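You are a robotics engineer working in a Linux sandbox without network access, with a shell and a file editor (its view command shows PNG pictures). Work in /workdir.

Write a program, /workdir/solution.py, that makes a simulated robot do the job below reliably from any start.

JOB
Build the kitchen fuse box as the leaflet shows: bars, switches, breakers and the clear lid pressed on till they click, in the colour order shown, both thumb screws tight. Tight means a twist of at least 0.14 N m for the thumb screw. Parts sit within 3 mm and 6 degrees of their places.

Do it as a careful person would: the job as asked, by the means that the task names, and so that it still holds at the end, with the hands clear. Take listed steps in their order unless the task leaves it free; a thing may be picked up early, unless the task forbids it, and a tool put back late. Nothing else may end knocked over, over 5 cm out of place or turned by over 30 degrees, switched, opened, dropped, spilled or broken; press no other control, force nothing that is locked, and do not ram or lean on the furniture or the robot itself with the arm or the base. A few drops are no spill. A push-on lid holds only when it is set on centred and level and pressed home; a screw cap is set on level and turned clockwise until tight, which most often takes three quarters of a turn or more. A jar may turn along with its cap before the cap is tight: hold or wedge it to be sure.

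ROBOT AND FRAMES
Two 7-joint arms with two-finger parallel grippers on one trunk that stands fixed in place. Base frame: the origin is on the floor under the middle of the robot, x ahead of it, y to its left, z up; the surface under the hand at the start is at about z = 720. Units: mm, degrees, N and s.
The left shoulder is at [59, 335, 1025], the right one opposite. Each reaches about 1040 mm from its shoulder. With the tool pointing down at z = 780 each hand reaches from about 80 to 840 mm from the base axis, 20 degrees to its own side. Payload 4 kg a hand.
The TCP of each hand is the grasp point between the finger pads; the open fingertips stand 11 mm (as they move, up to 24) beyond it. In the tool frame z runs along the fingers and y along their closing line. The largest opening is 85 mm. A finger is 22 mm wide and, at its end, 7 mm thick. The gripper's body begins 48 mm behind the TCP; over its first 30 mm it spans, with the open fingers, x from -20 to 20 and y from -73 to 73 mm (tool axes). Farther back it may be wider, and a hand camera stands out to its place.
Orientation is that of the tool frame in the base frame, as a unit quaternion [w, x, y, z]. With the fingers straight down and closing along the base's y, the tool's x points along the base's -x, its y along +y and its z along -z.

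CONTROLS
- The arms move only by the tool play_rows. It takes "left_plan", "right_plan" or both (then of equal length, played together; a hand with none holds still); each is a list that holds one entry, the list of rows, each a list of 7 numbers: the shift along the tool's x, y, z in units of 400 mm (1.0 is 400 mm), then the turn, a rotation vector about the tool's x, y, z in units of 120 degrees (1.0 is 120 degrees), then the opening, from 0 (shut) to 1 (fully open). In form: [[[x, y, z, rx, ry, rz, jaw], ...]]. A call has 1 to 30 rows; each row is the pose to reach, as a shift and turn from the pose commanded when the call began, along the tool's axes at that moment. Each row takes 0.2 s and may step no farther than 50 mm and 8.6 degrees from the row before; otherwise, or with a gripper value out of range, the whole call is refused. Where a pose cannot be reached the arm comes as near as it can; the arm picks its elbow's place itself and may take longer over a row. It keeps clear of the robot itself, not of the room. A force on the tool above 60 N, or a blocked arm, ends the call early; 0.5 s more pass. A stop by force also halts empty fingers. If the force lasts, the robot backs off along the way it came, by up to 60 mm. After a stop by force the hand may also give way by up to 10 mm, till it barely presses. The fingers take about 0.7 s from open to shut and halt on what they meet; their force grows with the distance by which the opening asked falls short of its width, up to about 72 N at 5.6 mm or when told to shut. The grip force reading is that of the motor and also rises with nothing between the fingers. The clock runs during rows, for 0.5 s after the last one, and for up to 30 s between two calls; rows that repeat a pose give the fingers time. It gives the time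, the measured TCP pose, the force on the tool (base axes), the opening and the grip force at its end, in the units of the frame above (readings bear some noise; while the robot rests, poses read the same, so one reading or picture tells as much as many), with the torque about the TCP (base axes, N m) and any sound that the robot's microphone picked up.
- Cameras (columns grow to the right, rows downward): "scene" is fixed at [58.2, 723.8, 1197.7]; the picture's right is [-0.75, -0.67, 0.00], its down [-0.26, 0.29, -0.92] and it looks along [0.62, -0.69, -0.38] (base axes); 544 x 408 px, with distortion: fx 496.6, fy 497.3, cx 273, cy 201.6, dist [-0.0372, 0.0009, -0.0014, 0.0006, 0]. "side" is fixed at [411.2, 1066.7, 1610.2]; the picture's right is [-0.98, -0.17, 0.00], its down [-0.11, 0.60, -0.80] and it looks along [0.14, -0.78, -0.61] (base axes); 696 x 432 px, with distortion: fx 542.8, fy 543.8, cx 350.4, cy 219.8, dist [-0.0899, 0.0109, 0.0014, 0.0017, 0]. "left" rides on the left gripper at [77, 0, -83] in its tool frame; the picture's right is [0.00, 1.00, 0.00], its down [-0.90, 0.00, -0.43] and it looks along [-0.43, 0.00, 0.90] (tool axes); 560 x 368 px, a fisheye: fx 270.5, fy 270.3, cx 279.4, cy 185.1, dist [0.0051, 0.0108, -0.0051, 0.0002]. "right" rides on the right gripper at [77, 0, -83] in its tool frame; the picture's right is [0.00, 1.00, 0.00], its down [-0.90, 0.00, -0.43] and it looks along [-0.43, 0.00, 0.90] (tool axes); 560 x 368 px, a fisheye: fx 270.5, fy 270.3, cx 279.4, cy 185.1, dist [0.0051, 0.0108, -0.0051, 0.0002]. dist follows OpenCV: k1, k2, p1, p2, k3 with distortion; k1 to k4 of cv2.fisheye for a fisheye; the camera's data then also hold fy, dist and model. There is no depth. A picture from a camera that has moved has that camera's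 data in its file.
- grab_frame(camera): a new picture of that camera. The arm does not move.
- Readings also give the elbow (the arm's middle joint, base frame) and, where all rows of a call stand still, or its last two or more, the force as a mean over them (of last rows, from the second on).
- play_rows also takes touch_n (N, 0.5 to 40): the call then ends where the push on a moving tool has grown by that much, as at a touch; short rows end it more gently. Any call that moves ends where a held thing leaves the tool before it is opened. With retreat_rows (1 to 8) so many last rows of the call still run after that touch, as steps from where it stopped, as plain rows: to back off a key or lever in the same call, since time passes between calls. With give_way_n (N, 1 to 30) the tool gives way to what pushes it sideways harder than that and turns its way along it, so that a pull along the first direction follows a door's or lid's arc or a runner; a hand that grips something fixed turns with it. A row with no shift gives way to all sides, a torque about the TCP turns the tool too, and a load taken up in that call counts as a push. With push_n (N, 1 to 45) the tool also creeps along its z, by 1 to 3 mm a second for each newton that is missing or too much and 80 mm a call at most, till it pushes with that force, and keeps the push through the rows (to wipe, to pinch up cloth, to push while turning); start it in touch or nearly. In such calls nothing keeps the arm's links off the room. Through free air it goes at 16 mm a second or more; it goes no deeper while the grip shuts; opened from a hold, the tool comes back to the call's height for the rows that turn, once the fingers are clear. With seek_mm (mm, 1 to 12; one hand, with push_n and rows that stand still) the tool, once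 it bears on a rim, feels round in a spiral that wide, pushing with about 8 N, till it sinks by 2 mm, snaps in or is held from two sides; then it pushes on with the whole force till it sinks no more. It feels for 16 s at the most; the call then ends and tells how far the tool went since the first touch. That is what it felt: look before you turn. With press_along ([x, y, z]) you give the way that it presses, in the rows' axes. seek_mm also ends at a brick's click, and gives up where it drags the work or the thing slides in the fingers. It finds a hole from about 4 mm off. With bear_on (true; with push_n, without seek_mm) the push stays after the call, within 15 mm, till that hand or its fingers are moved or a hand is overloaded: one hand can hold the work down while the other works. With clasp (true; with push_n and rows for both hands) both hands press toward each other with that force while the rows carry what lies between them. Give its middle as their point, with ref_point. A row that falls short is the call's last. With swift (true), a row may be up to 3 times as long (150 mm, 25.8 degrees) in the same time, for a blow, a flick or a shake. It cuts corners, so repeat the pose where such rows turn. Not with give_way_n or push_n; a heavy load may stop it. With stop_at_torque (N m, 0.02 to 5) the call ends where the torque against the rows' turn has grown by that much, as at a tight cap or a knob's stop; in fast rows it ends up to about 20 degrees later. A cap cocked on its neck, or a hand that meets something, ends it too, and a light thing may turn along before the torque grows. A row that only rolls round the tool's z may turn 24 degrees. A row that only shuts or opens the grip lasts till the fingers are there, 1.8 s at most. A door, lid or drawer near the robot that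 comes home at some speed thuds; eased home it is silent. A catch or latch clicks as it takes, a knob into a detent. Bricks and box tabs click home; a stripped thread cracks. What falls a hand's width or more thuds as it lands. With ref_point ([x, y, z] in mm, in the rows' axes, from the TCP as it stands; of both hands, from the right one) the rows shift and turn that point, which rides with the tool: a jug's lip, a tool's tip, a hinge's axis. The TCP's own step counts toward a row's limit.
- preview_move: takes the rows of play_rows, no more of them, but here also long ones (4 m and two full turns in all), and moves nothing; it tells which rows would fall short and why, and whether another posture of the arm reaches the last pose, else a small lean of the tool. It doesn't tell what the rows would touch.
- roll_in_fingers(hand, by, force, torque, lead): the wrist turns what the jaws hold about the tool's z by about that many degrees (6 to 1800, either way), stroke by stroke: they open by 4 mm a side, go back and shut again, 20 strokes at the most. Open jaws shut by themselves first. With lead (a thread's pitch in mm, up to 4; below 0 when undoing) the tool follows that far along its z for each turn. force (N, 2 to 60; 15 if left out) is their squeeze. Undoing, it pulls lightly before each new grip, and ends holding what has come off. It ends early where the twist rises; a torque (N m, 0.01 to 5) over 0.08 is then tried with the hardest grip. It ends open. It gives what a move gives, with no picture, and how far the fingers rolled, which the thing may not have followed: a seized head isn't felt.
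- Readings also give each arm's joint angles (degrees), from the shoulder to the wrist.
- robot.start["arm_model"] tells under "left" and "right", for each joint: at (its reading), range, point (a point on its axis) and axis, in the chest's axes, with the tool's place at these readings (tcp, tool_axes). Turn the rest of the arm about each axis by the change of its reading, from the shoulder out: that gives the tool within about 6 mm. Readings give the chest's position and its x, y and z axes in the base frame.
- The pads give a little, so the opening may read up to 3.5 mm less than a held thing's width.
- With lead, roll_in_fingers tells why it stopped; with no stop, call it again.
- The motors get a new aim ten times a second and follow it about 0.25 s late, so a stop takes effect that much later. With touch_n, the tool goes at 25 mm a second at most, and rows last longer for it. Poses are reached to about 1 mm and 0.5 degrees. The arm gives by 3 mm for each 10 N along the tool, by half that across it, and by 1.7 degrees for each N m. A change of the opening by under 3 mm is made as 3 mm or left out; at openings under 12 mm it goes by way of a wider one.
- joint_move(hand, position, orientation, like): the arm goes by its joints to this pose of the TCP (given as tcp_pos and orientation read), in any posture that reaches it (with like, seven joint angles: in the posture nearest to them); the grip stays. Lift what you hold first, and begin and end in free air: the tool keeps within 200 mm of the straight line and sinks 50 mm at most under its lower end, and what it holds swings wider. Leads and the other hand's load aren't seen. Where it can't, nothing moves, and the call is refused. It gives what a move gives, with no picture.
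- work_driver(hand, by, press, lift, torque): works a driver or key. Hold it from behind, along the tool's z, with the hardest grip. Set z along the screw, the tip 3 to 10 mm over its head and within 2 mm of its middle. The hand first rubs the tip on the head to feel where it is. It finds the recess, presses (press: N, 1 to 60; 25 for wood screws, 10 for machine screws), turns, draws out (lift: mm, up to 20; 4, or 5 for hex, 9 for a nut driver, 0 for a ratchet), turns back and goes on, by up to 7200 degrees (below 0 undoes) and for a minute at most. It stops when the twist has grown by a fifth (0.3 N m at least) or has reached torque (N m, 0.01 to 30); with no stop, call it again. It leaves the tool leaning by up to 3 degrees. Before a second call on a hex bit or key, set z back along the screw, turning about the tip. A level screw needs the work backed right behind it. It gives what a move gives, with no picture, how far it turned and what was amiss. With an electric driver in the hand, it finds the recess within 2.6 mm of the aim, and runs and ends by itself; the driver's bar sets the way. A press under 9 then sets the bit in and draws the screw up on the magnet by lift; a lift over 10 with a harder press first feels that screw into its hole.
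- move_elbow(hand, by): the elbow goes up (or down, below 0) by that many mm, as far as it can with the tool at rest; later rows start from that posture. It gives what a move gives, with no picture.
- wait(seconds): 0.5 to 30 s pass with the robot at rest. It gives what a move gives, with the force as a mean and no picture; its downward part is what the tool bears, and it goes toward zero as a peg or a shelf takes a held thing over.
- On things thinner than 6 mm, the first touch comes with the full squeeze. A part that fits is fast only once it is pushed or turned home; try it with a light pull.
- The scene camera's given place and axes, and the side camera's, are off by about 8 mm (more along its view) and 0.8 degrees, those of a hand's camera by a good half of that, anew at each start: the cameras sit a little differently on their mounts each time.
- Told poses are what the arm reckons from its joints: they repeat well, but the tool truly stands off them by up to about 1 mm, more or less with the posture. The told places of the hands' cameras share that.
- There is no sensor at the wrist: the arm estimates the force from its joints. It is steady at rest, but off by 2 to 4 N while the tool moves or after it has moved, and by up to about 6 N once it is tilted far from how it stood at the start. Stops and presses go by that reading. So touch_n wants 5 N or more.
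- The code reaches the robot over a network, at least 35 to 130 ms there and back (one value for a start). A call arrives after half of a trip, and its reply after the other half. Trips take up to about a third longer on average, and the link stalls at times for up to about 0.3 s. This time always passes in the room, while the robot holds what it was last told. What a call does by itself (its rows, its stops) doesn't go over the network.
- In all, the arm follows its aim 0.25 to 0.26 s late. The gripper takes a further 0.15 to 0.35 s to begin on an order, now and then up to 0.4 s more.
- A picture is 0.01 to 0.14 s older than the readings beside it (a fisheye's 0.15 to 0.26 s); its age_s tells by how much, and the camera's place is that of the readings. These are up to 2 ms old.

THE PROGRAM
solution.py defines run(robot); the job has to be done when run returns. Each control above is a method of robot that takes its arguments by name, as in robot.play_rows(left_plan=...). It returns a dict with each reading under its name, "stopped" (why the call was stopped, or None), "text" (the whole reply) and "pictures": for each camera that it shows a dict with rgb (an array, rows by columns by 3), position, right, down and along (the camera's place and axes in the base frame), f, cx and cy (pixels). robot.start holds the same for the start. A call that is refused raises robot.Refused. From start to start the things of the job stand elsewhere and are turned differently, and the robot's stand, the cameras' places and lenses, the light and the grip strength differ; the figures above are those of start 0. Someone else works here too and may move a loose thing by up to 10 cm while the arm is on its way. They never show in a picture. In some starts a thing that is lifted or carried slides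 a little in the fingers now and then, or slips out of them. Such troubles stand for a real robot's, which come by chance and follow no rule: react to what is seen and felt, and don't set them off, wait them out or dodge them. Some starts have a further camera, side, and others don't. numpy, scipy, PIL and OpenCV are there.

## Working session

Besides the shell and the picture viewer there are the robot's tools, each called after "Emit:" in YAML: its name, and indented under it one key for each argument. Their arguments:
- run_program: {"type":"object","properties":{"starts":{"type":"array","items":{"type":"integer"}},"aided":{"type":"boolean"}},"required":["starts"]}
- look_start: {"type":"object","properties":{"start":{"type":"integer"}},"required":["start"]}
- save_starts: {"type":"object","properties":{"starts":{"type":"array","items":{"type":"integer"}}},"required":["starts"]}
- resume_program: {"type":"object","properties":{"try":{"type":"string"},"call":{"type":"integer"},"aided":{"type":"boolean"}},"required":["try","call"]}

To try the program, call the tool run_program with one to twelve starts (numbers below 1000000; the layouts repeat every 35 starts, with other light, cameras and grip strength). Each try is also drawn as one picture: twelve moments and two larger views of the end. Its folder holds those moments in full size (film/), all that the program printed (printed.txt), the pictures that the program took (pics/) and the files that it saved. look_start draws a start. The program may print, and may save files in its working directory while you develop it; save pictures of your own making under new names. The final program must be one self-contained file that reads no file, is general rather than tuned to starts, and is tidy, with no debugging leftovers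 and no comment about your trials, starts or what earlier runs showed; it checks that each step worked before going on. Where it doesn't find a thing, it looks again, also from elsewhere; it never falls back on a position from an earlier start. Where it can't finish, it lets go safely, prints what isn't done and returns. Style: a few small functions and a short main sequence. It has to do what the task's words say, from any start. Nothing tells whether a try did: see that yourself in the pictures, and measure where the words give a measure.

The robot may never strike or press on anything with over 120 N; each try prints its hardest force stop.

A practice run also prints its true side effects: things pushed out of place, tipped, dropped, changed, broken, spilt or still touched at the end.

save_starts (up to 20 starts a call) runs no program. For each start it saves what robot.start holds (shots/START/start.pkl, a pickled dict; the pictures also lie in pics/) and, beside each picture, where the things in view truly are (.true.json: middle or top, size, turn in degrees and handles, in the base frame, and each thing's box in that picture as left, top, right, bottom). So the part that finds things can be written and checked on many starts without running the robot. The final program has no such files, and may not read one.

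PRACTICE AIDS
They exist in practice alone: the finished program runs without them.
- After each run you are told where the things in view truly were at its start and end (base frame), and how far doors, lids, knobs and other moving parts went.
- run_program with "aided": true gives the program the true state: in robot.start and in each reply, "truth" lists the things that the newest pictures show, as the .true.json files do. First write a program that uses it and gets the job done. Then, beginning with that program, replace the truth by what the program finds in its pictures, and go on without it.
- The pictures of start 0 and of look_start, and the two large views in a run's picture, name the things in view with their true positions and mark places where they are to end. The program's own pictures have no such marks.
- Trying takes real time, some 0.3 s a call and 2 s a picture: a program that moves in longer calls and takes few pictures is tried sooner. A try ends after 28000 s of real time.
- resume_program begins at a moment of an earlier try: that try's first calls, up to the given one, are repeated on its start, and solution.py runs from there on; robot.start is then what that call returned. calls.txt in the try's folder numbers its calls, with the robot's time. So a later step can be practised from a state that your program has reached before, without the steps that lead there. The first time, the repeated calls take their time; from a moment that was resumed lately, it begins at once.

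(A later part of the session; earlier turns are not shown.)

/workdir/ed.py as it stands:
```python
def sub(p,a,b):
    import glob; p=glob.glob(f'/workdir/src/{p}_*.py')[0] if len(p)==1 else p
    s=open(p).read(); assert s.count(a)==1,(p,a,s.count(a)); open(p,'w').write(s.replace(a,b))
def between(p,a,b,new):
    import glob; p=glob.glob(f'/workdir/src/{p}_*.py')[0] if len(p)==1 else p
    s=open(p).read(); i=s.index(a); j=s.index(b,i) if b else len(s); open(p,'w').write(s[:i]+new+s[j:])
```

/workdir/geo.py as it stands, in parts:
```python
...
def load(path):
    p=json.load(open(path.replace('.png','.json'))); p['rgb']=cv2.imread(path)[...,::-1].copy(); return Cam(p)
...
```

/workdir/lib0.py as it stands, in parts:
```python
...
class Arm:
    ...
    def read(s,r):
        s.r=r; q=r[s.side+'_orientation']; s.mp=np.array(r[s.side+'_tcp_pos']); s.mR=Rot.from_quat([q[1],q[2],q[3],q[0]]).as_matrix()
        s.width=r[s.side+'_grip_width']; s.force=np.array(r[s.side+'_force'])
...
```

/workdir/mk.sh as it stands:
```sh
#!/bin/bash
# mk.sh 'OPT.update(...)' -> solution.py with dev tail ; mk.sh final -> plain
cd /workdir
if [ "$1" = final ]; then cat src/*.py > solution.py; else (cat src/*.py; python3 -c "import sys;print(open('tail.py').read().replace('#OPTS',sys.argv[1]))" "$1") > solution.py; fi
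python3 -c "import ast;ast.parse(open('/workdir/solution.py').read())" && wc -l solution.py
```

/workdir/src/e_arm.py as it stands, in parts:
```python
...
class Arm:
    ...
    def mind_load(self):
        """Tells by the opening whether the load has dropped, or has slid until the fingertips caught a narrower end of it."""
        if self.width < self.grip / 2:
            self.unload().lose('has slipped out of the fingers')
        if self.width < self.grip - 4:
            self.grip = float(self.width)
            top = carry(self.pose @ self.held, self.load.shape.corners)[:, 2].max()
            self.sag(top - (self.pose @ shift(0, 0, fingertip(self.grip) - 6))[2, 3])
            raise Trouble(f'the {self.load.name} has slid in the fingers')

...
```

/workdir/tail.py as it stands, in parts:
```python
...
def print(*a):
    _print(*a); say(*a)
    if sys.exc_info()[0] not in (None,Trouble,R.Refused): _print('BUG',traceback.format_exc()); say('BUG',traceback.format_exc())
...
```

```bash
cd /workdir && cut -c1-210 runs/040_start236/dev.txt | head -70; python3 - <<'E'
import pickle
log,data=pickle.load(open('/workdir/runs/040_start236/log.pkl','rb'))
print([(n,r['right_grip_width'],r['right_grasp_force']) for n,name,kw,r in log if name!='grab_frame'][:40])
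E
```

```text
[4 t865 r842]   load [ 0.4 -0.4  0.5 -0.1 -1.7 -0. ] 0.13 w32.0 g[0. 0. 1.] 
[6 t869 r848]    . play_ touch8 [ 560.9 -252.1  841.8] F [-1.3  1.5  0.8] M [-0.31, -0.27, 0.1] stopped in row 10 (right hand): touch
[6 t869 r848]   lower short 45.8
[6 t869 r848] Trouble: something is in the way of the main switch
[10 t874 r858]   load [-4.7 -0.1 -2.7 -0.1  1.4  0.1] 0.16 w32.0 g[-0.  0.  1.] 
[12 t879 r867]    . play_ touch8 [ 742.  -218.8  825.3] F [0.1 0.7 0.4] M [-0.11, 0.18, 0.08] stopped in row 16 (right hand): touch
[12 t879 r867]   lower short 22.6
[12 t879 r867] Trouble: something is in the way of the main switch
[16 t884 r878]   load [-0.8 -0.   2.5 -0.1 -3.4  0. ] 0.14 w32.0 g[-0.  0.  1.] 
[18 t889 r886]    . play_ touch8 [ 565.4 -252.7  840.9] F [-1.7  0.2 -0.2] M [0.12, -0.1, 0.01] stopped in row 13 (right hand): touch
[18 t889 r886]   lower short 27.1
[18 t889 r886] Trouble: something is in the way of the main switch
[20 t891 r891]    . play_ touch8 [ 565.6 -252.3  840.8] F [-1.2 -0.2  3.5] M [0.05, 0.1, 0.03] stopped in row 3 (right hand): touch
[20 t891 r891]   lower short 30.0
[22 t893 r895] Trouble: the main switch had to be let go where it was
[28 t904 r905]    . joint  [530.8 445.8 915. ] F [-2.7  0.6  1.8] M [-0.14, -0.01, 0.13] 
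[45 t922 r925]    . joint  [710.6  85.4 956.4] F [0.8 0.5 2.7] M [-0.06, 0.48, -0.02] 
[50 t930 r932]    . joint  [ 420.1  444.7 1056.2] F [ 0.4 -0.7  2.8] M [0.14, 0.16, 0.23] 
[54 t937 r938]    . joint  [ 531.6 -446.9  914. ] F [0.  0.2 1.4] M [0.09, 0.15, -0.23] 
[71 t957 r958]    . joint  [711.6 -87.1 954.9] F [0.1 0.2 1.2] M [0.08, 0.09, -0.12] 
[73 t958 r1019] stock True [('leaflet', array([924.8, -64.4, 849.9])), ('clutter', array([707.2, -39.4, 732. ])), ('cloth', array([ 633. , -624. ,  782.5]))] 
      main switch [ 561.9 -251.7  777.8] up[ 0.2 -0.   1. ] yaw90 0.00
      earth leakage switch [ 626.2 -356.4  749.9] up[-0. -1.  0.] yaw121 0.00
      purple breaker [ 754.5 -414.4  770.2] up[-0. -0.  1.] yaw90 0.00
      blue breaker [ 632.6 -259.2  740.9] up[-0.  1.  0.] yaw25 0.00
      black breaker [581.8 101.2 770.2] up[-0.  0.  1.] yaw90 0.00
      black breaker [ 754.5 -324.8  770.2] up[-0.  0.  1.] yaw90 0.00
      orange breaker [ 652.4 -414.4  770.2] up[ 0. -0.  1.] yaw90 0.00
      green breaker [ 754.6 -279.8  770.2] up[0. 0. 1.] yaw90 0.00
      blank module [ 754.4 -369.7  765.5] up[ 0. -0.  1.] yaw90 0.00
      cover [740.  299.1 745.4] up[ 0.1 -0.   1. ] yaw1 0.00
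      thumb screw [ 588.7 -130.9  741.9] up[ 1. -0. -0.] yaw-114 0.00
      thumb screw [ 553.5 -124.4  747. ] up[-0.  0.  1.] yaw-140 0.00
      clear lid [567.5 244.3 746. ] up[ 0. -0.  1.] yaw-90 0.00
[73 t958 r1019] HOP main switch [ 561.9 -251.7  777.8] up[ 0.2 -0.   1. ] yaw90 right w36 lean 9>0 cost 0.8 to [ 707.2 -123.1  776.1] up [0. 0. 1.]
[76 t992 r1044]   sight main switch [ 0.4 -0.5 -0.  -0.1 -0.1 -1.1] [0.49, 0.49] 
[84 t1004 r1061]   load [ 2.8 -0.1  0.7  0.4  7.8 -0.2] 0.45 w36.0 g[-0.  0.  1.] 
[84 t1004 r1061]   box [-1.11, -0.9, -2.85, -0.15, 0.04, -0.08] [0.43, 0.43]
[88 t1009 r1070]   load [ 0.1  0.  -0.1  0.1  0.  -0.1] 0.50 w36.0 g[ 0.1 -0.   1. ] 
[88 t1009 r1071]   box [-1.75, -0.75, -2.58, -0.15, 0.03, -0.03] [0.42, 0.42]
[90 t1015 r1079]    . play_ touch6 [ 705.7 -123.1  794.7] F [-2.   1.6  0. ] M [-0.13, -0.27, 0.3] stopped in row 12 (right hand): touch
[90 t1015 r1079]   in at [0.1 0.5 1.6 0.3 0.3 0. ] release -0.0
[91 t1017 r1084]    . play_ push_25 [ 705.2 -123.   794.5] F [-2.4 -0.4 23.9] M [-0.05, 0.1, 0.26] 
[92 t1019 r1090]    . play_ push_35 [ 704.9 -122.9  794. ] F [-5.9 -0.6 35.2] M [-0.23, 0.08, 0.32] 
[93 t1021 r1096]    . play_ push_45 [ 705.1 -123.   793.1] F [-1.5 -0.7 43.8] M [-0.22, 0.58, 0.4] heard: snap
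[94 t1022 r1098]   pressed [-0.4  0.7  0.1  0.4 -0.8  0.3] True
[99 t1029 r1105] FITTED main switch
[102 t1036 r1110] Not done: earth leakage switch, purple breaker, blue breaker, black breaker, black breaker, orange breaker, green breaker, blank module, cover, thumb screw, thumb screw, clear lid
[(1, 32.0, 60.3), (2, 32.0, 60.5), (3, 32.0, 61.1), (5, 32.0, 60.5), (6, 32.0, 60.9), (7, 32.0, 60.7), (8, 32.0, 61.0), (9, 32.0, 61.3), (11, 32.0, 61.0), (12, 32.0, 60.8), (13, 32.0, 60.5), (14, 32.0, 61.0), (15, 32.0, 60.6), (17, 32.0, 60.9), (18, 32.0, 60.4), (19, 32.0, 61.0), (20, 32.0, 60.8), (21, 43.2, 0.1), (22, 43.2, 0.1), (23, 43.2, 0.1), (24, 43.2, 0.1), (25, 85.3, 0.2), (26, 85.3, 0.1), (27, 85.3, 0.1), (28, 85.3, 0.1), (29, 85.3, 0.1), (31, 85.3, 0.1), (32, 85.3, 0.2), (34, 85.3, 0.1), (35, 85.3, 0.0), (37, 85.3, 0.1), (38, 85.3, 0.0), (40, 85.3, 0.1), (41, 85.3, 0.1), (43, 85.3, 0.0), (44, 85.3, 0.1), (45, 85.3, 0.0), (46, 85.3, 0.1), (48, 85.3, 0.1), (49, 85.3, 0.1)]
```

```bash
cd /workdir && python3 - <<'E'
exec(open('/workdir/ed.py').read())
sub('e','if self.width < self.grip - 4:','if self.width < self.grip - 3:')
E
./mk.sh "OPT.update(only=[6],resume=('038_start236',456))"
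```

```text
1931 solution.py
```

Emit:
resume_program:
  try: "038_start236"
  call: 456

```text
start 236: the program ran to its end; ended at 943 s after 53 calls; force stops 0; side effects: none; picture: runs/041_start236/film.png
truly, at the start (base frame, mm): cable grommet middle [508.0, 45.0, 725.0], turned -90.0 degrees; cable grommet middle [488.0, 174.0, 725.0], turned -115.0 degrees; cable grommet middle [584.0, 113.0, 746.0], turned -7.0 degrees; busbar middle [592.0, -20.0, 743.0], turned -90.0 degrees; fuse box cover middle [740.0, 298.0, 748.0], turned -179.0 degrees; blue neutral bar middle [615.0, -253.0, 739.0], turned -173.0 degrees; green earth bar middle [519.0, -419.0, 738.0], turned 113.0 degrees; main switch middle [755.0, -225.0, 770.0], turned -90.0 degrees; earth leakage switch middle [626.0, -357.0, 750.0], turned 77.0 degrees; purple breaker middle [755.0, -415.0, 770.0], turned -90.0 degrees; blue breaker middle [653.0, -215.0, 770.0], turned -90.0 degrees; black breaker middle [755.0, -325.0, 770.0], turned -90.0 degrees; black breaker middle [653.0, -285.0, 770.0], turned -90.0 degrees; orange breaker middle [653.0, -415.0, 770.0], turned -90.0 degrees; green breaker middle [755.0, -280.0, 770.0], turned -90.0 degrees; blank module middle [755.0, -370.0, 765.0], turned -90.0 degrees
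truly, at the end (base frame, mm): cable grommet middle [791.0, -96.0, 757.0], turned 90.0 degrees; cable grommet middle [791.0, -40.0, 757.0], turned 90.0 degrees; cable grommet middle [791.0, 15.0, 757.0], turned 90.0 degrees; busbar middle [664.0, -13.0, 746.0], turned -90.0 degrees; fuse box cover middle [740.0, 298.0, 748.0], turned -179.0 degrees; blue neutral bar middle [763.0, 2.0, 749.0], turned 90.0 degrees; green earth bar middle [764.0, -82.0, 749.0], turned 90.0 degrees; main switch middle [708.0, -123.0, 776.0], turned -90.0 degrees; earth leakage switch middle [627.0, -357.0, 750.0], turned -12.0 degrees; purple breaker middle [755.0, -415.0, 770.0], turned -90.0 degrees; blue breaker middle [653.0, -215.0, 770.0], turned -90.0 degrees; black breaker middle [755.0, -325.0, 770.0], turned -90.0 degrees; black breaker middle [582.0, 100.0, 770.0], turned -90.0 degrees; orange breaker middle [653.0, -415.0, 770.0], turned -90.0 degrees; green breaker middle [755.0, -280.0, 770.0], turned -90.0 degrees; blank module middle [755.0, -370.0, 765.0], turned -90.0 degrees
Trouble: the main switch has slid in the fingers
Not done: earth leakage switch, purple breaker, blue breaker, black breaker, black breaker, orange breaker, green breaker, blank module, cover, thumb screw, thumb screw, clear lid
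calls 50 pics 7 t 942.9 real 135 cpu 14
```

```bash
cd /workdir && export OMP_NUM_THREADS=1; cut -c1-180 runs/041_start236/dev.txt | head -30; timeout 400 python3 mock.py 0 | tail -3; ./mk.sh final && cp solution.py solution_cand.py && md5sum solution.py && python3 -m pyflakes solution.py 2>&1 | head; grep -n "open(\|pickle\|/workdir" solution.py; awk 'length>150' solution.py | wc -l
```

```text
[1 t862 r21] Trouble: the main switch has slid in the fingers
[5 t866 r29]   load [-0.4  0.   0.9  0.1 -0.2  0.2] 0.53 w32.0 g[0. 0. 1.] 
[9 t874 r40] search main switch [ 567.6 -251.8  770.3] up[0. 0. 1.] yaw90
[20 t892 r59]   found [ 567.6 -250.6  770.2] up[0. 0. 1.] yaw90 0.00 
[20 t892 r60] HOP main switch [ 567.6 -250.6  770.2] up[0. 0. 1.] yaw90 right w36 lean 0>0 cost 0.6 to [ 707.2 -123.1  776.1] up [0. 0. 1.]
[24 t901 r68]   sight main switch [-0.3  0.1 -1.5  0.   0.2 -0. ] [0.71, 0.71] 
[32 t912 r84]   load [ 0.2 -0.1  0.2 -0.2  0.1  0.3] 0.46 w36.0 g[-0.  0.  1.] 
[32 t912 r85]   box [-1.21, -0.75, -1.77, -0.12, 0.03, -0.06] [0.43, 0.43]
[36 t918 r93]   load [ 0. -0.  0.  0.  0.  0.] 0.55 w36.0 g[ 0. -0.  1.] 
[36 t918 r94]   box [-1.51, -0.82, -2.67, -0.14, 0.1, -0.07] [0.41, 0.41]
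[38 t922 r102]   in at [-0.1  0.3  1.1  0.  -0.2  0. ] release -0.0
[39 t925 r108]    . play_ push_25 [ 706.2 -123.7  794.5] F [-3.6  0.4 24.7] M [-0.05, 0.28, 0.08] 
[40 t927 r114]    . play_ push_35 [ 706.1 -123.6  794.3] F [-6.1 -1.5 35. ] M [0.05, 0.38, 0.07] 
[41 t929 r120]    . play_ push_45 [ 706.4 -123.6  793.5] F [-5.6 -1.7 45. ] M [-0.09, 0.56, 0.03] heard: snap
[42 t930 r122]   pressed [ 0.1  0.4 -0.1  0.3 -1.  -0.2] True
[47 t937 r130] FITTED main switch
[50 t943 r135] Not done: earth leakage switch, purple breaker, blue breaker, black breaker, black breaker, orange breaker, green breaker, blank module, cover, thumb screw, thumb sc
  hop clear lid left 1406 29
The fuse box is built.
0 sim 1451 calls 823 pics 109 swings 30 cpu 53
1824 solution.py
2057ce0ae38e8e570b02ae9f4ebed813  solution.py
python3.13: No module named pyflakes
0
```

Emit:
run_program:
  starts: [240,241,242,243,244,245,246,247,248,249,250,251]

```text
start 240: the program ran to its end; ended at 1979 s after 1068 calls; force stops 0; side effects: none; picture: runs/042_start240/film.png
truly, at the start (base frame, mm): cable grommet middle [540.0, 110.0, 746.0], turned -90.0 degrees; cable grommet middle [594.0, 149.0, 746.0], turned -50.0 degrees; cable grommet middle [540.0, -18.0, 746.0], turned -90.0 degrees; busbar middle [592.0, 30.0, 743.0], turned -90.0 degrees; fuse box cover middle [707.0, 293.0, 749.0], turned -90.0 degrees; blue neutral bar middle [550.0, -240.0, 739.0], turned 101.0 degrees; green earth bar middle [665.0, -398.0, 739.0], turned 174.0 degrees; main switch middle [755.0, -175.0, 770.0], turned -90.0 degrees; earth leakage switch middle [653.0, -300.0, 770.0], turned -90.0 degrees; purple breaker middle [755.0, -365.0, 770.0], turned -90.0 degrees; blue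 breaker middle [653.0, -165.0, 770.0], turned -90.0 degrees; black breaker middle [755.0, -275.0, 770.0], turned -90.0 degrees; black breaker middle [653.0, -235.0, 770.0], turned -90.0 degrees; orange breaker middle [653.0, -365.0, 770.0], turned -90.0 degrees; green breaker middle [755.0, -230.0, 770.0], turned -90.0 degrees; blank module middle [755.0, -320.0, 765.0], turned -90.0 degrees
truly, at the end (base frame, mm): cable grommet middle [791.0, -45.0, 757.0], turned -90.0 degrees; cable grommet middle [791.0, 66.0, 757.0], turned -90.0 degrees; cable grommet middle [791.0, 11.0, 757.0], turned -90.0 degrees; busbar middle [664.0, 39.0, 746.0], turned -90.0 degrees; fuse box cover middle [706.0, 11.0, 789.0], turned -90.0 degrees; blue neutral bar middle [763.0, 53.0, 749.0], turned 90.0 degrees; green earth bar middle [763.0, -31.0, 749.0], turned 90.0 degrees; main switch middle [707.0, -72.0, 776.0], turned -90.0 degrees; earth leakage switch middle [707.0, -35.0, 776.0], turned -90.0 degrees; purple breaker middle [707.0, -8.0, 776.0], turned -90.0 degrees; blue breaker middle [707.0, 11.0, 776.0], turned -90.0 degrees; black breaker middle [707.0, 48.0, 776.0], turned -90.0 degrees; black breaker middle [707.0, 29.0, 776.0], turned -90.0 degrees; orange breaker middle [707.0, 66.0, 776.0], turned -90.0 degrees; green breaker middle [707.0, 84.0, 776.0], turned -90.0 degrees; blank module middle [707.0, 103.0, 771.0], turned -90.0 degrees
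Trouble: the hand has no room with the thumb screw
Trouble: the hand has no room with the thumb screw
The fuse box is built.

start 241: the program ran to its end; ended at 3891 s after 1766 calls; force stops 0; side effects: fusebox thumb screw2 on the floor; picture: runs/042_start241/film.png
truly, at the start (base frame, mm): cable grommet middle [574.0, 39.0, 746.0], turned 76.0 degrees; cable grommet middle [540.0, -54.0, 746.0], turned -90.0 degrees; cable grommet middle [540.0, -118.0, 746.0], turned -90.0 degrees; busbar middle [592.0, -70.0, 743.0], turned -90.0 degrees; fuse box cover middle [733.0, 200.0, 749.0], turned 180.0 degrees; blue neutral bar middle [557.0, -315.0, 746.0], turned -90.0 degrees; green earth bar middle [566.0, -446.0, 739.0], turned -79.0 degrees; main switch middle [755.0, -275.0, 770.0], turned -90.0 degrees; earth leakage switch middle [653.0, -387.0, 750.0], turned 75.0 degrees; purple breaker middle [755.0, -465.0, 770.0], turned -90.0 degrees; blue breaker middle [653.0, -265.0, 770.0], turned -90.0 degrees; black breaker middle [755.0, -375.0, 770.0], turned -90.0 degrees; black breaker middle [653.0, -335.0, 770.0], turned -90.0 degrees; orange breaker middle [653.0, -465.0, 770.0], turned -90.0 degrees; green breaker middle [755.0, -330.0, 770.0], turned -90.0 degrees; blank module middle [755.0, -420.0, 765.0], turned -90.0 degrees
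truly, at the end (base frame, mm): cable grommet middle [791.0, -35.0, 757.0], turned 90.0 degrees; cable grommet middle [791.0, -144.0, 757.0], turned -90.0 degrees; cable grommet middle [791.0, -90.0, 757.0], turned -91.0 degrees; busbar middle [665.0, -61.0, 746.0], turned -90.0 degrees; fuse box cover middle [708.0, -89.0, 789.0], turned -91.0 degrees; blue neutral bar middle [764.0, -48.0, 749.0], turned -90.0 degrees; green earth bar middle [763.0, -132.0, 749.0], turned 90.0 degrees; main switch middle [707.0, -172.0, 776.0], turned -90.0 degrees; earth leakage switch middle [707.0, -135.0, 776.0], turned -90.0 degrees; purple breaker middle [707.0, -108.0, 776.0], turned -90.0 degrees; blue breaker middle [708.0, -89.0, 776.0], turned -90.0 degrees; black breaker middle [708.0, -52.0, 776.0], turned -90.0 degrees; black breaker middle [708.0, -71.0, 776.0], turned -90.0 degrees; orange breaker middle [708.0, -34.0, 776.0], turned -90.0 degrees; green breaker middle [708.0, -16.0, 776.0], turned -90.0 degrees; blank module middle [708.0, 3.0, 771.0], turned 90.0 degrees
Trouble: the green bar has slid in the fingers
Trouble: the green bar has slipped out of the fingers
Trouble: the busbar has slipped out of the fingers
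Trouble: the green breaker has slid in the fingers
Trouble: the green breaker has slipped out of the fingers
Trouble: the thumb screw has slipped out of the fingers
Trouble: the thumb screw was not grasped as planned
Trouble: the thumb screw was not grasped as planned
Trouble: the thumb screw was not grasped as planned
Trouble: the thumb screw is not where it was
Trouble: the thumb screw was not grasped as planned
Trouble: the thumb screw was not grasped as planned
Trouble: the thumb screw was not grasped as planned
Trouble: the thumb screw was not grasped as planned
Trouble: the thumb screw is not free for the fingers
Trouble: the thumb screw has moved
Trouble: the thumb screw was not grasped as planned
Trouble: the thumb screw has moved
Trouble: the thumb screw was not grasped as planned
Trouble: the thumb screw was not grasped as planned
Trouble: the thumb screw has moved
Trouble: the thumb screw has moved
Trouble: the thumb screw was not grasped as planned
Trouble: the thumb screw was not grasped as planned
Trouble: the thumb screw was not grasped as planned
Not done: thumb screw, thumb screw, clear lid

start 242: the program ran to its end; ended at 2455 s after 1279 calls; force stops 0; side effects: none; picture: runs/042_start242/film.png
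truly, at the start (base frame, mm): cable grommet middle [540.0, 110.0, 746.0], turned -90.0 degrees; cable grommet middle [540.0, 46.0, 746.0], turned -90.0 degrees; cable grommet middle [546.0, 160.0, 746.0], turned 49.0 degrees; busbar middle [592.0, 30.0, 743.0], turned -90.0 degrees; fuse box cover middle [707.0, 293.0, 749.0], turned -90.0 degrees; blue neutral bar middle [525.0, -140.0, 739.0], turned -85.0 degrees; green earth bar middle [531.0, -287.0, 739.0], turned -137.0 degrees; main switch middle [755.0, -175.0, 770.0], turned -90.0 degrees; earth leakage switch middle [653.0, -300.0, 770.0], turned -90.0 degrees; purple breaker middle [755.0, -365.0, 770.0], turned -90.0 degrees; blue breaker middle [653.0, -165.0, 770.0], turned -90.0 degrees; black breaker middle [755.0, -275.0, 770.0], turned -90.0 degrees; black breaker middle [653.0, -235.0, 770.0], turned -90.0 degrees; orange breaker middle [653.0, -365.0, 770.0], turned -90.0 degrees; green breaker middle [755.0, -230.0, 770.0], turned -90.0 degrees; blank module middle [820.0, -323.0, 738.0], turned 0.0 degrees
truly, at the end (base frame, mm): cable grommet middle [791.0, 11.0, 757.0], turned -90.0 degrees; cable grommet middle [791.0, 66.0, 757.0], turned -90.0 degrees; cable grommet middle [791.0, -44.0, 757.0], turned -90.0 degrees; busbar middle [664.0, 38.0, 746.0], turned -90.0 degrees; fuse box cover middle [707.0, 11.0, 789.0], turned -90.0 degrees; blue neutral bar middle [763.0, 53.0, 749.0], turned 90.0 degrees; green earth bar middle [764.0, -31.0, 749.0], turned 90.0 degrees; main switch middle [708.0, -72.0, 776.0], turned -90.0 degrees; earth leakage switch middle [708.0, -35.0, 776.0], turned -90.0 degrees; purple breaker middle [707.0, -8.0, 776.0], turned -90.0 degrees; blue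 breaker middle [707.0, 11.0, 776.0], turned -90.0 degrees; black breaker middle [707.0, 48.0, 776.0], turned -90.0 degrees; black breaker middle [707.0, 29.0, 776.0], turned -90.0 degrees; orange breaker middle [707.0, 66.0, 776.0], turned -90.0 degrees; green breaker middle [707.0, 84.0, 776.0], turned -90.0 degrees; blank module middle [707.0, 103.0, 771.0], turned 90.0 degrees
Trouble: the blank module was not grasped as planned
Trouble: the thumb screw is not free for the fingers
Trouble: the thumb screw has slipped out of the fingers
The fuse box is built.

start 243: the program ran to its end; ended at 2482 s after 1352 calls; force stops 0; side effects: none; picture: runs/042_start243/film.png
truly, at the start (base frame, mm): cable grommet middle [545.0, 143.0, 746.0], turned -24.0 degrees; cable grommet middle [540.0, 46.0, 746.0], turned -90.0 degrees; cable grommet middle [540.0, -18.0, 746.0], turned -90.0 degrees; busbar middle [592.0, 30.0, 743.0], turned -90.0 degrees; fuse box cover middle [707.0, 293.0, 749.0], turned -90.0 degrees; blue neutral bar middle [509.0, -152.0, 732.0], turned 92.0 degrees; green earth bar middle [510.0, -369.0, 732.0], turned -90.0 degrees; main switch middle [755.0, -175.0, 770.0], turned -90.0 degrees; earth leakage switch middle [558.0, -280.0, 750.0], turned -81.0 degrees; purple breaker middle [755.0, -365.0, 770.0], turned -90.0 degrees; blue breaker middle [653.0, -165.0, 770.0], turned -90.0 degrees; black breaker middle [755.0, -275.0, 770.0], turned -90.0 degrees; black breaker middle [653.0, -235.0, 770.0], turned -90.0 degrees; orange breaker middle [653.0, -365.0, 770.0], turned -90.0 degrees; green breaker middle [755.0, -230.0, 770.0], turned -90.0 degrees; blank module middle [835.0, -343.0, 736.0], turned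 0.0 degrees
truly, at the end (base frame, mm): cable grommet middle [791.0, 65.0, 757.0], turned -90.0 degrees; cable grommet middle [791.0, 10.0, 757.0], turned -90.0 degrees; cable grommet middle [792.0, -45.0, 757.0], turned -90.0 degrees; busbar middle [665.0, 38.0, 746.0], turned -90.0 degrees; fuse box cover middle [708.0, 10.0, 789.0], turned -90.0 degrees; blue neutral bar middle [764.0, 52.0, 749.0], turned 90.0 degrees; green earth bar middle [764.0, -32.0, 749.0], turned 90.0 degrees; main switch middle [708.0, -73.0, 776.0], turned -90.0 degrees; earth leakage switch middle [708.0, -36.0, 776.0], turned -90.0 degrees; purple breaker middle [708.0, -8.0, 776.0], turned -90.0 degrees; blue breaker middle [708.0, 10.0, 776.0], turned -90.0 degrees; black breaker middle [708.0, 47.0, 776.0], turned -90.0 degrees; black breaker middle [708.0, 29.0, 776.0], turned -90.0 degrees; orange breaker middle [708.0, 65.0, 776.0], turned -89.0 degrees; green breaker middle [708.0, 84.0, 776.0], turned -90.0 degrees; blank module middle [708.0, 102.0, 771.0], turned 90.0 degrees
Trouble: the thumb screw was not grasped as planned
Trouble: the thumb screw was not grasped as planned
Trouble: the hand has no room with the thumb screw
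Trouble: the thumb screw does not go in
The fuse box is built.

start 244: the program ran to its end; ended at 1831 s after 1006 calls; force stops 0; side effects: none; picture: runs/042_start244/film.png
truly, at the start (base frame, mm): cable grommet middle [524.0, 154.0, 746.0], turned -168.0 degrees; cable grommet middle [584.0, 134.0, 746.0], turned -15.0 degrees; cable grommet middle [540.0, -18.0, 746.0], turned -90.0 degrees; busbar middle [592.0, 30.0, 743.0], turned -90.0 degrees; fuse box cover middle [707.0, 293.0, 749.0], turned -90.0 degrees; blue neutral bar middle [553.0, -242.0, 739.0], turned 119.0 degrees; green earth bar middle [677.0, -418.0, 731.0], turned -178.0 degrees; main switch middle [755.0, -175.0, 770.0], turned -90.0 degrees; earth leakage switch middle [653.0, -300.0, 770.0], turned -90.0 degrees; purple breaker middle [755.0, -365.0, 770.0], turned -90.0 degrees; blue breaker middle [653.0, -165.0, 770.0], turned -90.0 degrees; black breaker middle [755.0, -275.0, 770.0], turned -90.0 degrees; black breaker middle [653.0, -235.0, 770.0], turned -90.0 degrees; orange breaker middle [653.0, -365.0, 770.0], turned -90.0 degrees; green breaker middle [755.0, -230.0, 770.0], turned -90.0 degrees; blank module middle [526.0, -340.0, 741.0], turned -179.0 degrees
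truly, at the end (base frame, mm): cable grommet middle [791.0, 10.0, 757.0], turned 90.0 degrees; cable grommet middle [791.0, 65.0, 757.0], turned -90.0 degrees; cable grommet middle [790.0, -45.0, 757.0], turned -90.0 degrees; busbar middle [664.0, 38.0, 746.0], turned -90.0 degrees; fuse box cover middle [707.0, 10.0, 789.0], turned -90.0 degrees; blue neutral bar middle [763.0, 52.0, 749.0], turned 90.0 degrees; main switch middle [707.0, -73.0, 776.0], turned -90.0 degrees; earth leakage switch middle [707.0, -36.0, 776.0], turned -90.0 degrees; purple breaker middle [707.0, -8.0, 776.0], turned -90.0 degrees; blue breaker middle [707.0, 10.0, 776.0], turned -91.0 degrees; black breaker middle [707.0, 47.0, 776.0], turned -91.0 degrees; black breaker middle [707.0, 28.0, 776.0], turned -90.0 degrees; orange breaker middle [707.0, 65.0, 776.0], turned -90.0 degrees; green breaker middle [707.0, 84.0, 776.0], turned -90.0 degrees; blank module middle [707.0, 102.0, 771.0], turned 90.0 degrees; thumb screw middle [643.0, -95.0, 792.0], turned -126.0 degrees
The fuse box is built.

start 245: the program ran to its end; ended at 1701 s after 918 calls; force stops 0; side effects: none; picture: runs/042_start245/film.png
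truly, at the start (base frame, mm): cable grommet middle [535.0, 81.0, 746.0], turned 8.0 degrees; cable grommet middle [570.0, 158.0, 746.0], turned -134.0 degrees; cable grommet middle [540.0, -18.0, 746.0], turned -90.0 degrees; busbar middle [592.0, 30.0, 743.0], turned -90.0 degrees; fuse box cover middle [707.0, 293.0, 749.0], turned -90.0 degrees; blue neutral bar middle [516.0, -193.0, 737.0], turned 44.0 degrees; green earth bar middle [827.0, -308.0, 727.0], turned 100.0 degrees; main switch middle [755.0, -175.0, 770.0], turned -90.0 degrees; earth leakage switch middle [653.0, -300.0, 770.0], turned -90.0 degrees; purple breaker middle [755.0, -365.0, 770.0], turned -90.0 degrees; blue breaker middle [653.0, -165.0, 770.0], turned -90.0 degrees; black breaker middle [755.0, -275.0, 770.0], turned -90.0 degrees; black breaker middle [653.0, -235.0, 770.0], turned -90.0 degrees; orange breaker middle [653.0, -365.0, 770.0], turned -90.0 degrees; green breaker middle [755.0, -230.0, 770.0], turned -90.0 degrees; blank module middle [755.0, -320.0, 765.0], turned -90.0 degrees
truly, at the end (base frame, mm): cable grommet middle [792.0, 65.0, 757.0], turned -90.0 degrees; cable grommet middle [792.0, -45.0, 757.0], turned -90.0 degrees; cable grommet middle [791.0, 10.0, 757.0], turned -90.0 degrees; busbar middle [664.0, 38.0, 746.0], turned -90.0 degrees; fuse box cover middle [708.0, 10.0, 789.0], turned -90.0 degrees; blue neutral bar middle [764.0, 52.0, 749.0], turned 90.0 degrees; green earth bar middle [764.0, -32.0, 749.0], turned 90.0 degrees; main switch middle [708.0, -73.0, 776.0], turned -90.0 degrees; earth leakage switch middle [708.0, -36.0, 776.0], turned -90.0 degrees; purple breaker middle [708.0, -8.0, 776.0], turned -90.0 degrees; blue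 breaker middle [708.0, 10.0, 776.0], turned -90.0 degrees; black breaker middle [708.0, 47.0, 776.0], turned -90.0 degrees; black breaker middle [708.0, 28.0, 776.0], turned -90.0 degrees; orange breaker middle [708.0, 65.0, 776.0], turned -90.0 degrees; green breaker middle [708.0, 84.0, 776.0], turned -90.0 degrees; blank module middle [708.0, 102.0, 771.0], turned -90.0 degrees
The fuse box is built.

start 246: the program ran to its end; ended at 1698 s after 961 calls; force stops 0; side effects: none; picture: runs/042_start246/film.png
truly, at the start (base frame, mm): cable grommet middle [524.0, 231.0, 746.0], turned -123.0 degrees; cable grommet middle [540.0, 146.0, 746.0], turned -90.0 degrees; cable grommet middle [540.0, 82.0, 746.0], turned -90.0 degrees; busbar middle [592.0, 130.0, 743.0], turned -90.0 degrees; fuse box cover middle [707.0, 393.0, 749.0], turned -90.0 degrees; blue neutral bar middle [503.0, -131.0, 734.0], turned 86.0 degrees; green earth bar middle [519.0, -199.0, 738.0], turned -170.0 degrees; main switch middle [755.0, -75.0, 770.0], turned -90.0 degrees; earth leakage switch middle [653.0, -200.0, 770.0], turned -90.0 degrees; purple breaker middle [755.0, -265.0, 770.0], turned -90.0 degrees; blue breaker middle [653.0, -65.0, 770.0], turned -90.0 degrees; black breaker middle [755.0, -175.0, 770.0], turned -90.0 degrees; black breaker middle [653.0, -135.0, 770.0], turned -90.0 degrees; orange breaker middle [653.0, -265.0, 770.0], turned -90.0 degrees; green breaker middle [755.0, -130.0, 770.0], turned -90.0 degrees; blank module middle [755.0, -220.0, 765.0], turned -90.0 degrees
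truly, at the end (base frame, mm): cable grommet middle [791.0, 55.0, 757.0], turned -90.0 degrees; cable grommet middle [790.0, 110.0, 757.0], turned -90.0 degrees; cable grommet middle [790.0, 165.0, 757.0], turned -90.0 degrees; busbar middle [664.0, 138.0, 746.0], turned -90.0 degrees; fuse box cover middle [707.0, 110.0, 789.0], turned -90.0 degrees; blue neutral bar middle [763.0, 152.0, 749.0], turned 90.0 degrees; green earth bar middle [763.0, 68.0, 749.0], turned 90.0 degrees; main switch middle [707.0, 27.0, 776.0], turned -90.0 degrees; earth leakage switch middle [707.0, 64.0, 776.0], turned -90.0 degrees; purple breaker middle [707.0, 92.0, 776.0], turned -90.0 degrees; blue breaker middle [707.0, 110.0, 776.0], turned -90.0 degrees; black breaker middle [707.0, 147.0, 776.0], turned -90.0 degrees; black breaker middle [707.0, 128.0, 776.0], turned -90.0 degrees; orange breaker middle [707.0, 165.0, 776.0], turned -90.0 degrees; green breaker middle [707.0, 184.0, 776.0], turned -90.0 degrees; blank module middle [707.0, 202.0, 771.0], turned -90.0 degrees
The fuse box is built.

start 247: the program ran to its end; ended at 2320 s after 1219 calls; force stops 0; side effects: none; picture: runs/042_start247/film.png
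truly, at the start (base frame, mm): cable grommet middle [505.0, 118.0, 725.0], turned -79.0 degrees; cable grommet middle [540.0, -4.0, 746.0], turned -90.0 degrees; cable grommet middle [540.0, -68.0, 746.0], turned -90.0 degrees; busbar middle [592.0, -20.0, 743.0], turned -90.0 degrees; fuse box cover middle [707.0, 243.0, 749.0], turned -90.0 degrees; blue neutral bar middle [575.0, -251.0, 739.0], turned -169.0 degrees; green earth bar middle [554.0, -340.0, 739.0], turned 93.0 degrees; main switch middle [755.0, -225.0, 770.0], turned -90.0 degrees; earth leakage switch middle [653.0, -350.0, 770.0], turned -90.0 degrees; purple breaker middle [755.0, -415.0, 770.0], turned -90.0 degrees; blue breaker middle [653.0, -215.0, 770.0], turned -90.0 degrees; black breaker middle [755.0, -325.0, 770.0], turned -90.0 degrees; black breaker middle [653.0, -285.0, 770.0], turned -90.0 degrees; orange breaker middle [653.0, -415.0, 770.0], turned -90.0 degrees; green breaker middle [755.0, -280.0, 770.0], turned -90.0 degrees; blank module middle [536.0, -450.0, 741.0], turned -103.0 degrees
truly, at the end (base frame, mm): cable grommet middle [791.0, 14.0, 757.0], turned 90.0 degrees; cable grommet middle [791.0, -95.0, 757.0], turned -90.0 degrees; cable grommet middle [791.0, -41.0, 757.0], turned -90.0 degrees; busbar middle [664.0, -12.0, 746.0], turned -91.0 degrees; fuse box cover middle [707.0, -41.0, 789.0], turned -90.0 degrees; blue neutral bar middle [763.0, 2.0, 749.0], turned 90.0 degrees; green earth bar middle [763.0, -82.0, 749.0], turned 90.0 degrees; main switch middle [707.0, -123.0, 776.0], turned -90.0 degrees; earth leakage switch middle [707.0, -86.0, 776.0], turned -90.0 degrees; purple breaker middle [707.0, -58.0, 776.0], turned -90.0 degrees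; blue breaker middle [707.0, -40.0, 776.0], turned -90.0 degrees; black breaker middle [707.0, -3.0, 776.0], turned -90.0 degrees; black breaker middle [707.0, -22.0, 776.0], turned -90.0 degrees; orange breaker middle [708.0, 15.0, 776.0], turned -91.0 degrees; green breaker middle [708.0, 34.0, 776.0], turned -91.0 degrees; blank module middle [708.0, 52.0, 771.0], turned 89.0 degrees
The fuse box is built.

start 248: the program ran to its end; ended at 2274 s after 1191 calls; force stops 0; side effects: none; picture: runs/042_start248/film.png
truly, at the start (base frame, mm): cable grommet middle [493.0, 65.0, 725.0], turned 45.0 degrees; cable grommet middle [540.0, -4.0, 746.0], turned -90.0 degrees; cable grommet middle [540.0, -68.0, 746.0], turned -90.0 degrees; busbar middle [592.0, -20.0, 743.0], turned -90.0 degrees; fuse box cover middle [707.0, 243.0, 749.0], turned -90.0 degrees; blue neutral bar middle [541.0, -257.0, 739.0], turned 27.0 degrees; green earth bar middle [539.0, -345.0, 739.0], turned -2.0 degrees; main switch middle [755.0, -225.0, 770.0], turned -90.0 degrees; earth leakage switch middle [642.0, -361.0, 750.0], turned -74.0 degrees; purple breaker middle [755.0, -415.0, 770.0], turned -90.0 degrees; blue breaker middle [653.0, -215.0, 770.0], turned -90.0 degrees; black breaker middle [755.0, -325.0, 770.0], turned -90.0 degrees; black breaker middle [653.0, -285.0, 770.0], turned -90.0 degrees; orange breaker middle [653.0, -415.0, 770.0], turned -90.0 degrees; green breaker middle [755.0, -280.0, 770.0], turned -90.0 degrees; blank module middle [506.0, -423.0, 737.0], turned -180.0 degrees
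truly, at the end (base frame, mm): cable grommet middle [791.0, -40.0, 757.0], turned -91.0 degrees; cable grommet middle [791.0, -95.0, 757.0], turned -90.0 degrees; cable grommet middle [791.0, 14.0, 757.0], turned -90.0 degrees; busbar middle [665.0, -12.0, 746.0], turned -90.0 degrees; fuse box cover middle [707.0, -40.0, 789.0], turned -90.0 degrees; blue neutral bar middle [764.0, 2.0, 749.0], turned 90.0 degrees; green earth bar middle [763.0, -82.0, 749.0], turned 90.0 degrees; main switch middle [707.0, -123.0, 776.0], turned -90.0 degrees; earth leakage switch middle [707.0, -86.0, 776.0], turned -90.0 degrees; purple breaker middle [707.0, -58.0, 776.0], turned -90.0 degrees; blue breaker middle [707.0, -40.0, 776.0], turned -90.0 degrees; black breaker middle [708.0, -3.0, 776.0], turned -90.0 degrees; black breaker middle [707.0, -22.0, 776.0], turned -90.0 degrees; orange breaker middle [708.0, 15.0, 776.0], turned -90.0 degrees; green breaker middle [708.0, 34.0, 776.0], turned -90.0 degrees; blank module middle [708.0, 52.0, 771.0], turned 90.0 degrees
Trouble: the busbar was not grasped as planned
Trouble: the thumb screw was not grasped as planned
The fuse box is built.

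start 249: the program ran to its end; ended at 3598 s after 1584 calls; force stops 0; side effects: none; picture: runs/042_start249/film.png
truly, at the start (base frame, mm): cable grommet middle [556.0, 142.0, 746.0], turned -33.0 degrees; cable grommet middle [540.0, 46.0, 746.0], turned -90.0 degrees; cable grommet middle [540.0, -18.0, 746.0], turned -90.0 degrees; busbar middle [592.0, 30.0, 743.0], turned -90.0 degrees; fuse box cover middle [707.0, 293.0, 749.0], turned -90.0 degrees; blue neutral bar middle [525.0, -169.0, 739.0], turned -118.0 degrees; green earth bar middle [532.0, -318.0, 739.0], turned -102.0 degrees; main switch middle [755.0, -175.0, 770.0], turned -90.0 degrees; earth leakage switch middle [523.0, -398.0, 750.0], turned -109.0 degrees; purple breaker middle [755.0, -365.0, 770.0], turned -90.0 degrees; blue breaker middle [653.0, -165.0, 770.0], turned -90.0 degrees; black breaker middle [755.0, -275.0, 770.0], turned -90.0 degrees; black breaker middle [653.0, -235.0, 770.0], turned -90.0 degrees; orange breaker middle [653.0, -365.0, 770.0], turned -90.0 degrees; green breaker middle [755.0, -230.0, 770.0], turned -90.0 degrees; blank module middle [755.0, -320.0, 765.0], turned -90.0 degrees
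truly, at the end (base frame, mm): cable grommet middle [791.0, 65.0, 757.0], turned -90.0 degrees; cable grommet middle [791.0, 10.0, 757.0], turned -90.0 degrees; cable grommet middle [791.0, -45.0, 757.0], turned -90.0 degrees; busbar middle [665.0, 38.0, 746.0], turned -90.0 degrees; fuse box cover middle [707.0, 10.0, 789.0], turned -90.0 degrees; blue neutral bar middle [764.0, 52.0, 749.0], turned 90.0 degrees; green earth bar middle [763.0, -32.0, 749.0], turned 90.0 degrees; main switch middle [707.0, -73.0, 776.0], turned -90.0 degrees; earth leakage switch middle [707.0, -36.0, 776.0], turned -90.0 degrees; purple breaker middle [707.0, -8.0, 776.0], turned -90.0 degrees; blue breaker middle [707.0, 10.0, 776.0], turned -90.0 degrees; black breaker middle [708.0, 47.0, 776.0], turned -90.0 degrees; black breaker middle [708.0, 29.0, 776.0], turned -90.0 degrees; orange breaker middle [708.0, 65.0, 776.0], turned -91.0 degrees; green breaker middle [708.0, 84.0, 776.0], turned -90.0 degrees; blank module middle [708.0, 102.0, 771.0], turned -90.0 degrees
Trouble: the thumb screw has slipped out of the fingers
Trouble: the thumb screw was not grasped as planned
Trouble: the thumb screw is not where it was
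Trouble: the thumb screw was not grasped as planned
Trouble: the thumb screw cannot be grasped
Trouble: the thumb screw cannot be grasped
Trouble: the thumb screw is not where it was
Trouble: the thumb screw cannot be grasped
Trouble: the thumb screw cannot be grasped
Trouble: the thumb screw cannot be grasped
Trouble: the thumb screw cannot be grasped
Trouble: the thumb screw is not where it was
Trouble: the thumb screw cannot be grasped
Trouble: the hand has no room with the thumb screw
Trouble: the thumb screw cannot be grasped
Trouble: the thumb screw cannot be grasped
Trouble: the thumb screw cannot be grasped
Trouble: the thumb screw cannot be grasped
Trouble: the thumb screw cannot be grasped
Trouble: the thumb screw cannot be grasped
Trouble: the thumb screw cannot be grasped
Trouble: the thumb screw cannot be grasped
Not done: thumb screw, clear lid

start 250: the program ran to its end; ended at 1781 s after 1003 calls; force stops 0; side effects: none; picture: runs/042_start250/film.png
truly, at the start (base frame, mm): cable grommet middle [525.0, -9.0, 746.0], turned 103.0 degrees; cable grommet middle [540.0, -54.0, 746.0], turned -90.0 degrees; cable grommet middle [580.0, 39.0, 746.0], turned -166.0 degrees; busbar middle [592.0, -70.0, 743.0], turned -90.0 degrees; fuse box cover middle [707.0, 193.0, 749.0], turned -90.0 degrees; blue neutral bar middle [557.0, -315.0, 746.0], turned -90.0 degrees; green earth bar middle [530.0, -503.0, 739.0], turned 111.0 degrees; main switch middle [755.0, -275.0, 770.0], turned -90.0 degrees; earth leakage switch middle [653.0, -400.0, 770.0], turned -90.0 degrees; purple breaker middle [755.0, -465.0, 770.0], turned -90.0 degrees; blue breaker middle [653.0, -265.0, 770.0], turned -90.0 degrees; black breaker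 middle [755.0, -375.0, 770.0], turned -90.0 degrees; black breaker middle [653.0, -335.0, 770.0], turned -90.0 degrees; orange breaker middle [653.0, -465.0, 770.0], turned -90.0 degrees; green breaker middle [755.0, -330.0, 770.0], turned -90.0 degrees; blank module middle [755.0, -420.0, 765.0], turned -90.0 degrees
truly, at the end (base frame, mm): cable grommet middle [791.0, -89.0, 757.0], turned 90.0 degrees; cable grommet middle [791.0, -145.0, 757.0], turned -90.0 degrees; cable grommet middle [791.0, -35.0, 757.0], turned -90.0 degrees; busbar middle [665.0, -62.0, 746.0], turned -90.0 degrees; fuse box cover middle [707.0, -90.0, 789.0], turned -90.0 degrees; green earth bar middle [763.0, -132.0, 749.0], turned 90.0 degrees; main switch middle [707.0, -172.0, 776.0], turned -90.0 degrees; earth leakage switch middle [707.0, -136.0, 776.0], turned -90.0 degrees; purple breaker middle [708.0, -108.0, 776.0], turned -90.0 degrees; blue breaker middle [708.0, -90.0, 776.0], turned -90.0 degrees; black breaker middle [708.0, -53.0, 776.0], turned -90.0 degrees; black breaker middle [708.0, -71.0, 776.0], turned -90.0 degrees; orange breaker middle [708.0, -34.0, 776.0], turned -90.0 degrees; green breaker middle [708.0, -16.0, 776.0], turned -90.0 degrees; blank module middle [708.0, 2.0, 771.0], turned 90.0 degrees; thumb screw middle [772.0, 15.0, 792.0], turned -85.0 degrees
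Trouble: the black breaker has slid in the fingers
Trouble: the black breaker has slipped out of the fingers
Trouble: the cover is not where it was
The fuse box is built.

start 251: the program ran to its end; ended at 2284 s after 1190 calls; force stops 0; side effects: none; picture: runs/042_start251/film.png
truly, at the start (base frame, mm): cable grommet middle [540.0, 160.0, 746.0], turned -90.0 degrees; cable grommet middle [540.0, 96.0, 746.0], turned -90.0 degrees; cable grommet middle [540.0, 32.0, 746.0], turned -90.0 degrees; busbar middle [592.0, 80.0, 743.0], turned -90.0 degrees; fuse box cover middle [707.0, 343.0, 749.0], turned -90.0 degrees; blue neutral bar middle [557.0, -136.0, 739.0], turned 111.0 degrees; green earth bar middle [565.0, -237.0, 739.0], turned -68.0 degrees; main switch middle [755.0, -125.0, 770.0], turned -90.0 degrees; earth leakage switch middle [653.0, -250.0, 770.0], turned -90.0 degrees; purple breaker middle [755.0, -315.0, 770.0], turned -90.0 degrees; blue breaker middle [653.0, -115.0, 770.0], turned -90.0 degrees; black breaker middle [755.0, -225.0, 770.0], turned -90.0 degrees; black breaker middle [653.0, -185.0, 770.0], turned -90.0 degrees; orange breaker middle [653.0, -315.0, 770.0], turned -90.0 degrees; green breaker middle [755.0, -180.0, 770.0], turned -90.0 degrees; blank module middle [508.0, -330.0, 738.0], turned -180.0 degrees
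truly, at the end (base frame, mm): cable grommet middle [791.0, 116.0, 757.0], turned -90.0 degrees; cable grommet middle [791.0, 6.0, 757.0], turned -90.0 degrees; cable grommet middle [792.0, 60.0, 757.0], turned -90.0 degrees; busbar middle [665.0, 88.0, 746.0], turned -90.0 degrees; fuse box cover middle [708.0, 60.0, 789.0], turned -90.0 degrees; blue neutral bar middle [764.0, 102.0, 749.0], turned 90.0 degrees; green earth bar middle [764.0, 18.0, 749.0], turned 90.0 degrees; main switch middle [708.0, -22.0, 776.0], turned -90.0 degrees; earth leakage switch middle [708.0, 15.0, 776.0], turned -90.0 degrees; purple breaker middle [708.0, 42.0, 776.0], turned -90.0 degrees; blue breaker middle [708.0, 61.0, 776.0], turned -90.0 degrees; black breaker middle [708.0, 97.0, 776.0], turned -90.0 degrees; black breaker middle [708.0, 79.0, 776.0], turned -90.0 degrees; orange breaker middle [708.0, 116.0, 776.0], turned -90.0 degrees; green breaker middle [708.0, 134.0, 776.0], turned -90.0 degrees; blank module middle [708.0, 153.0, 771.0], turned 90.0 degrees
Trouble: the blue breaker has slid in the fingers
Trouble: the blue breaker has slipped out of the fingers
Trouble: operands could not be broadcast together with shapes (6,0) (0,0) 
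Trouble: the blue breaker has slid in the fingers
Trouble: the blue breaker has slipped out of the fingers
The fuse box is built.
```

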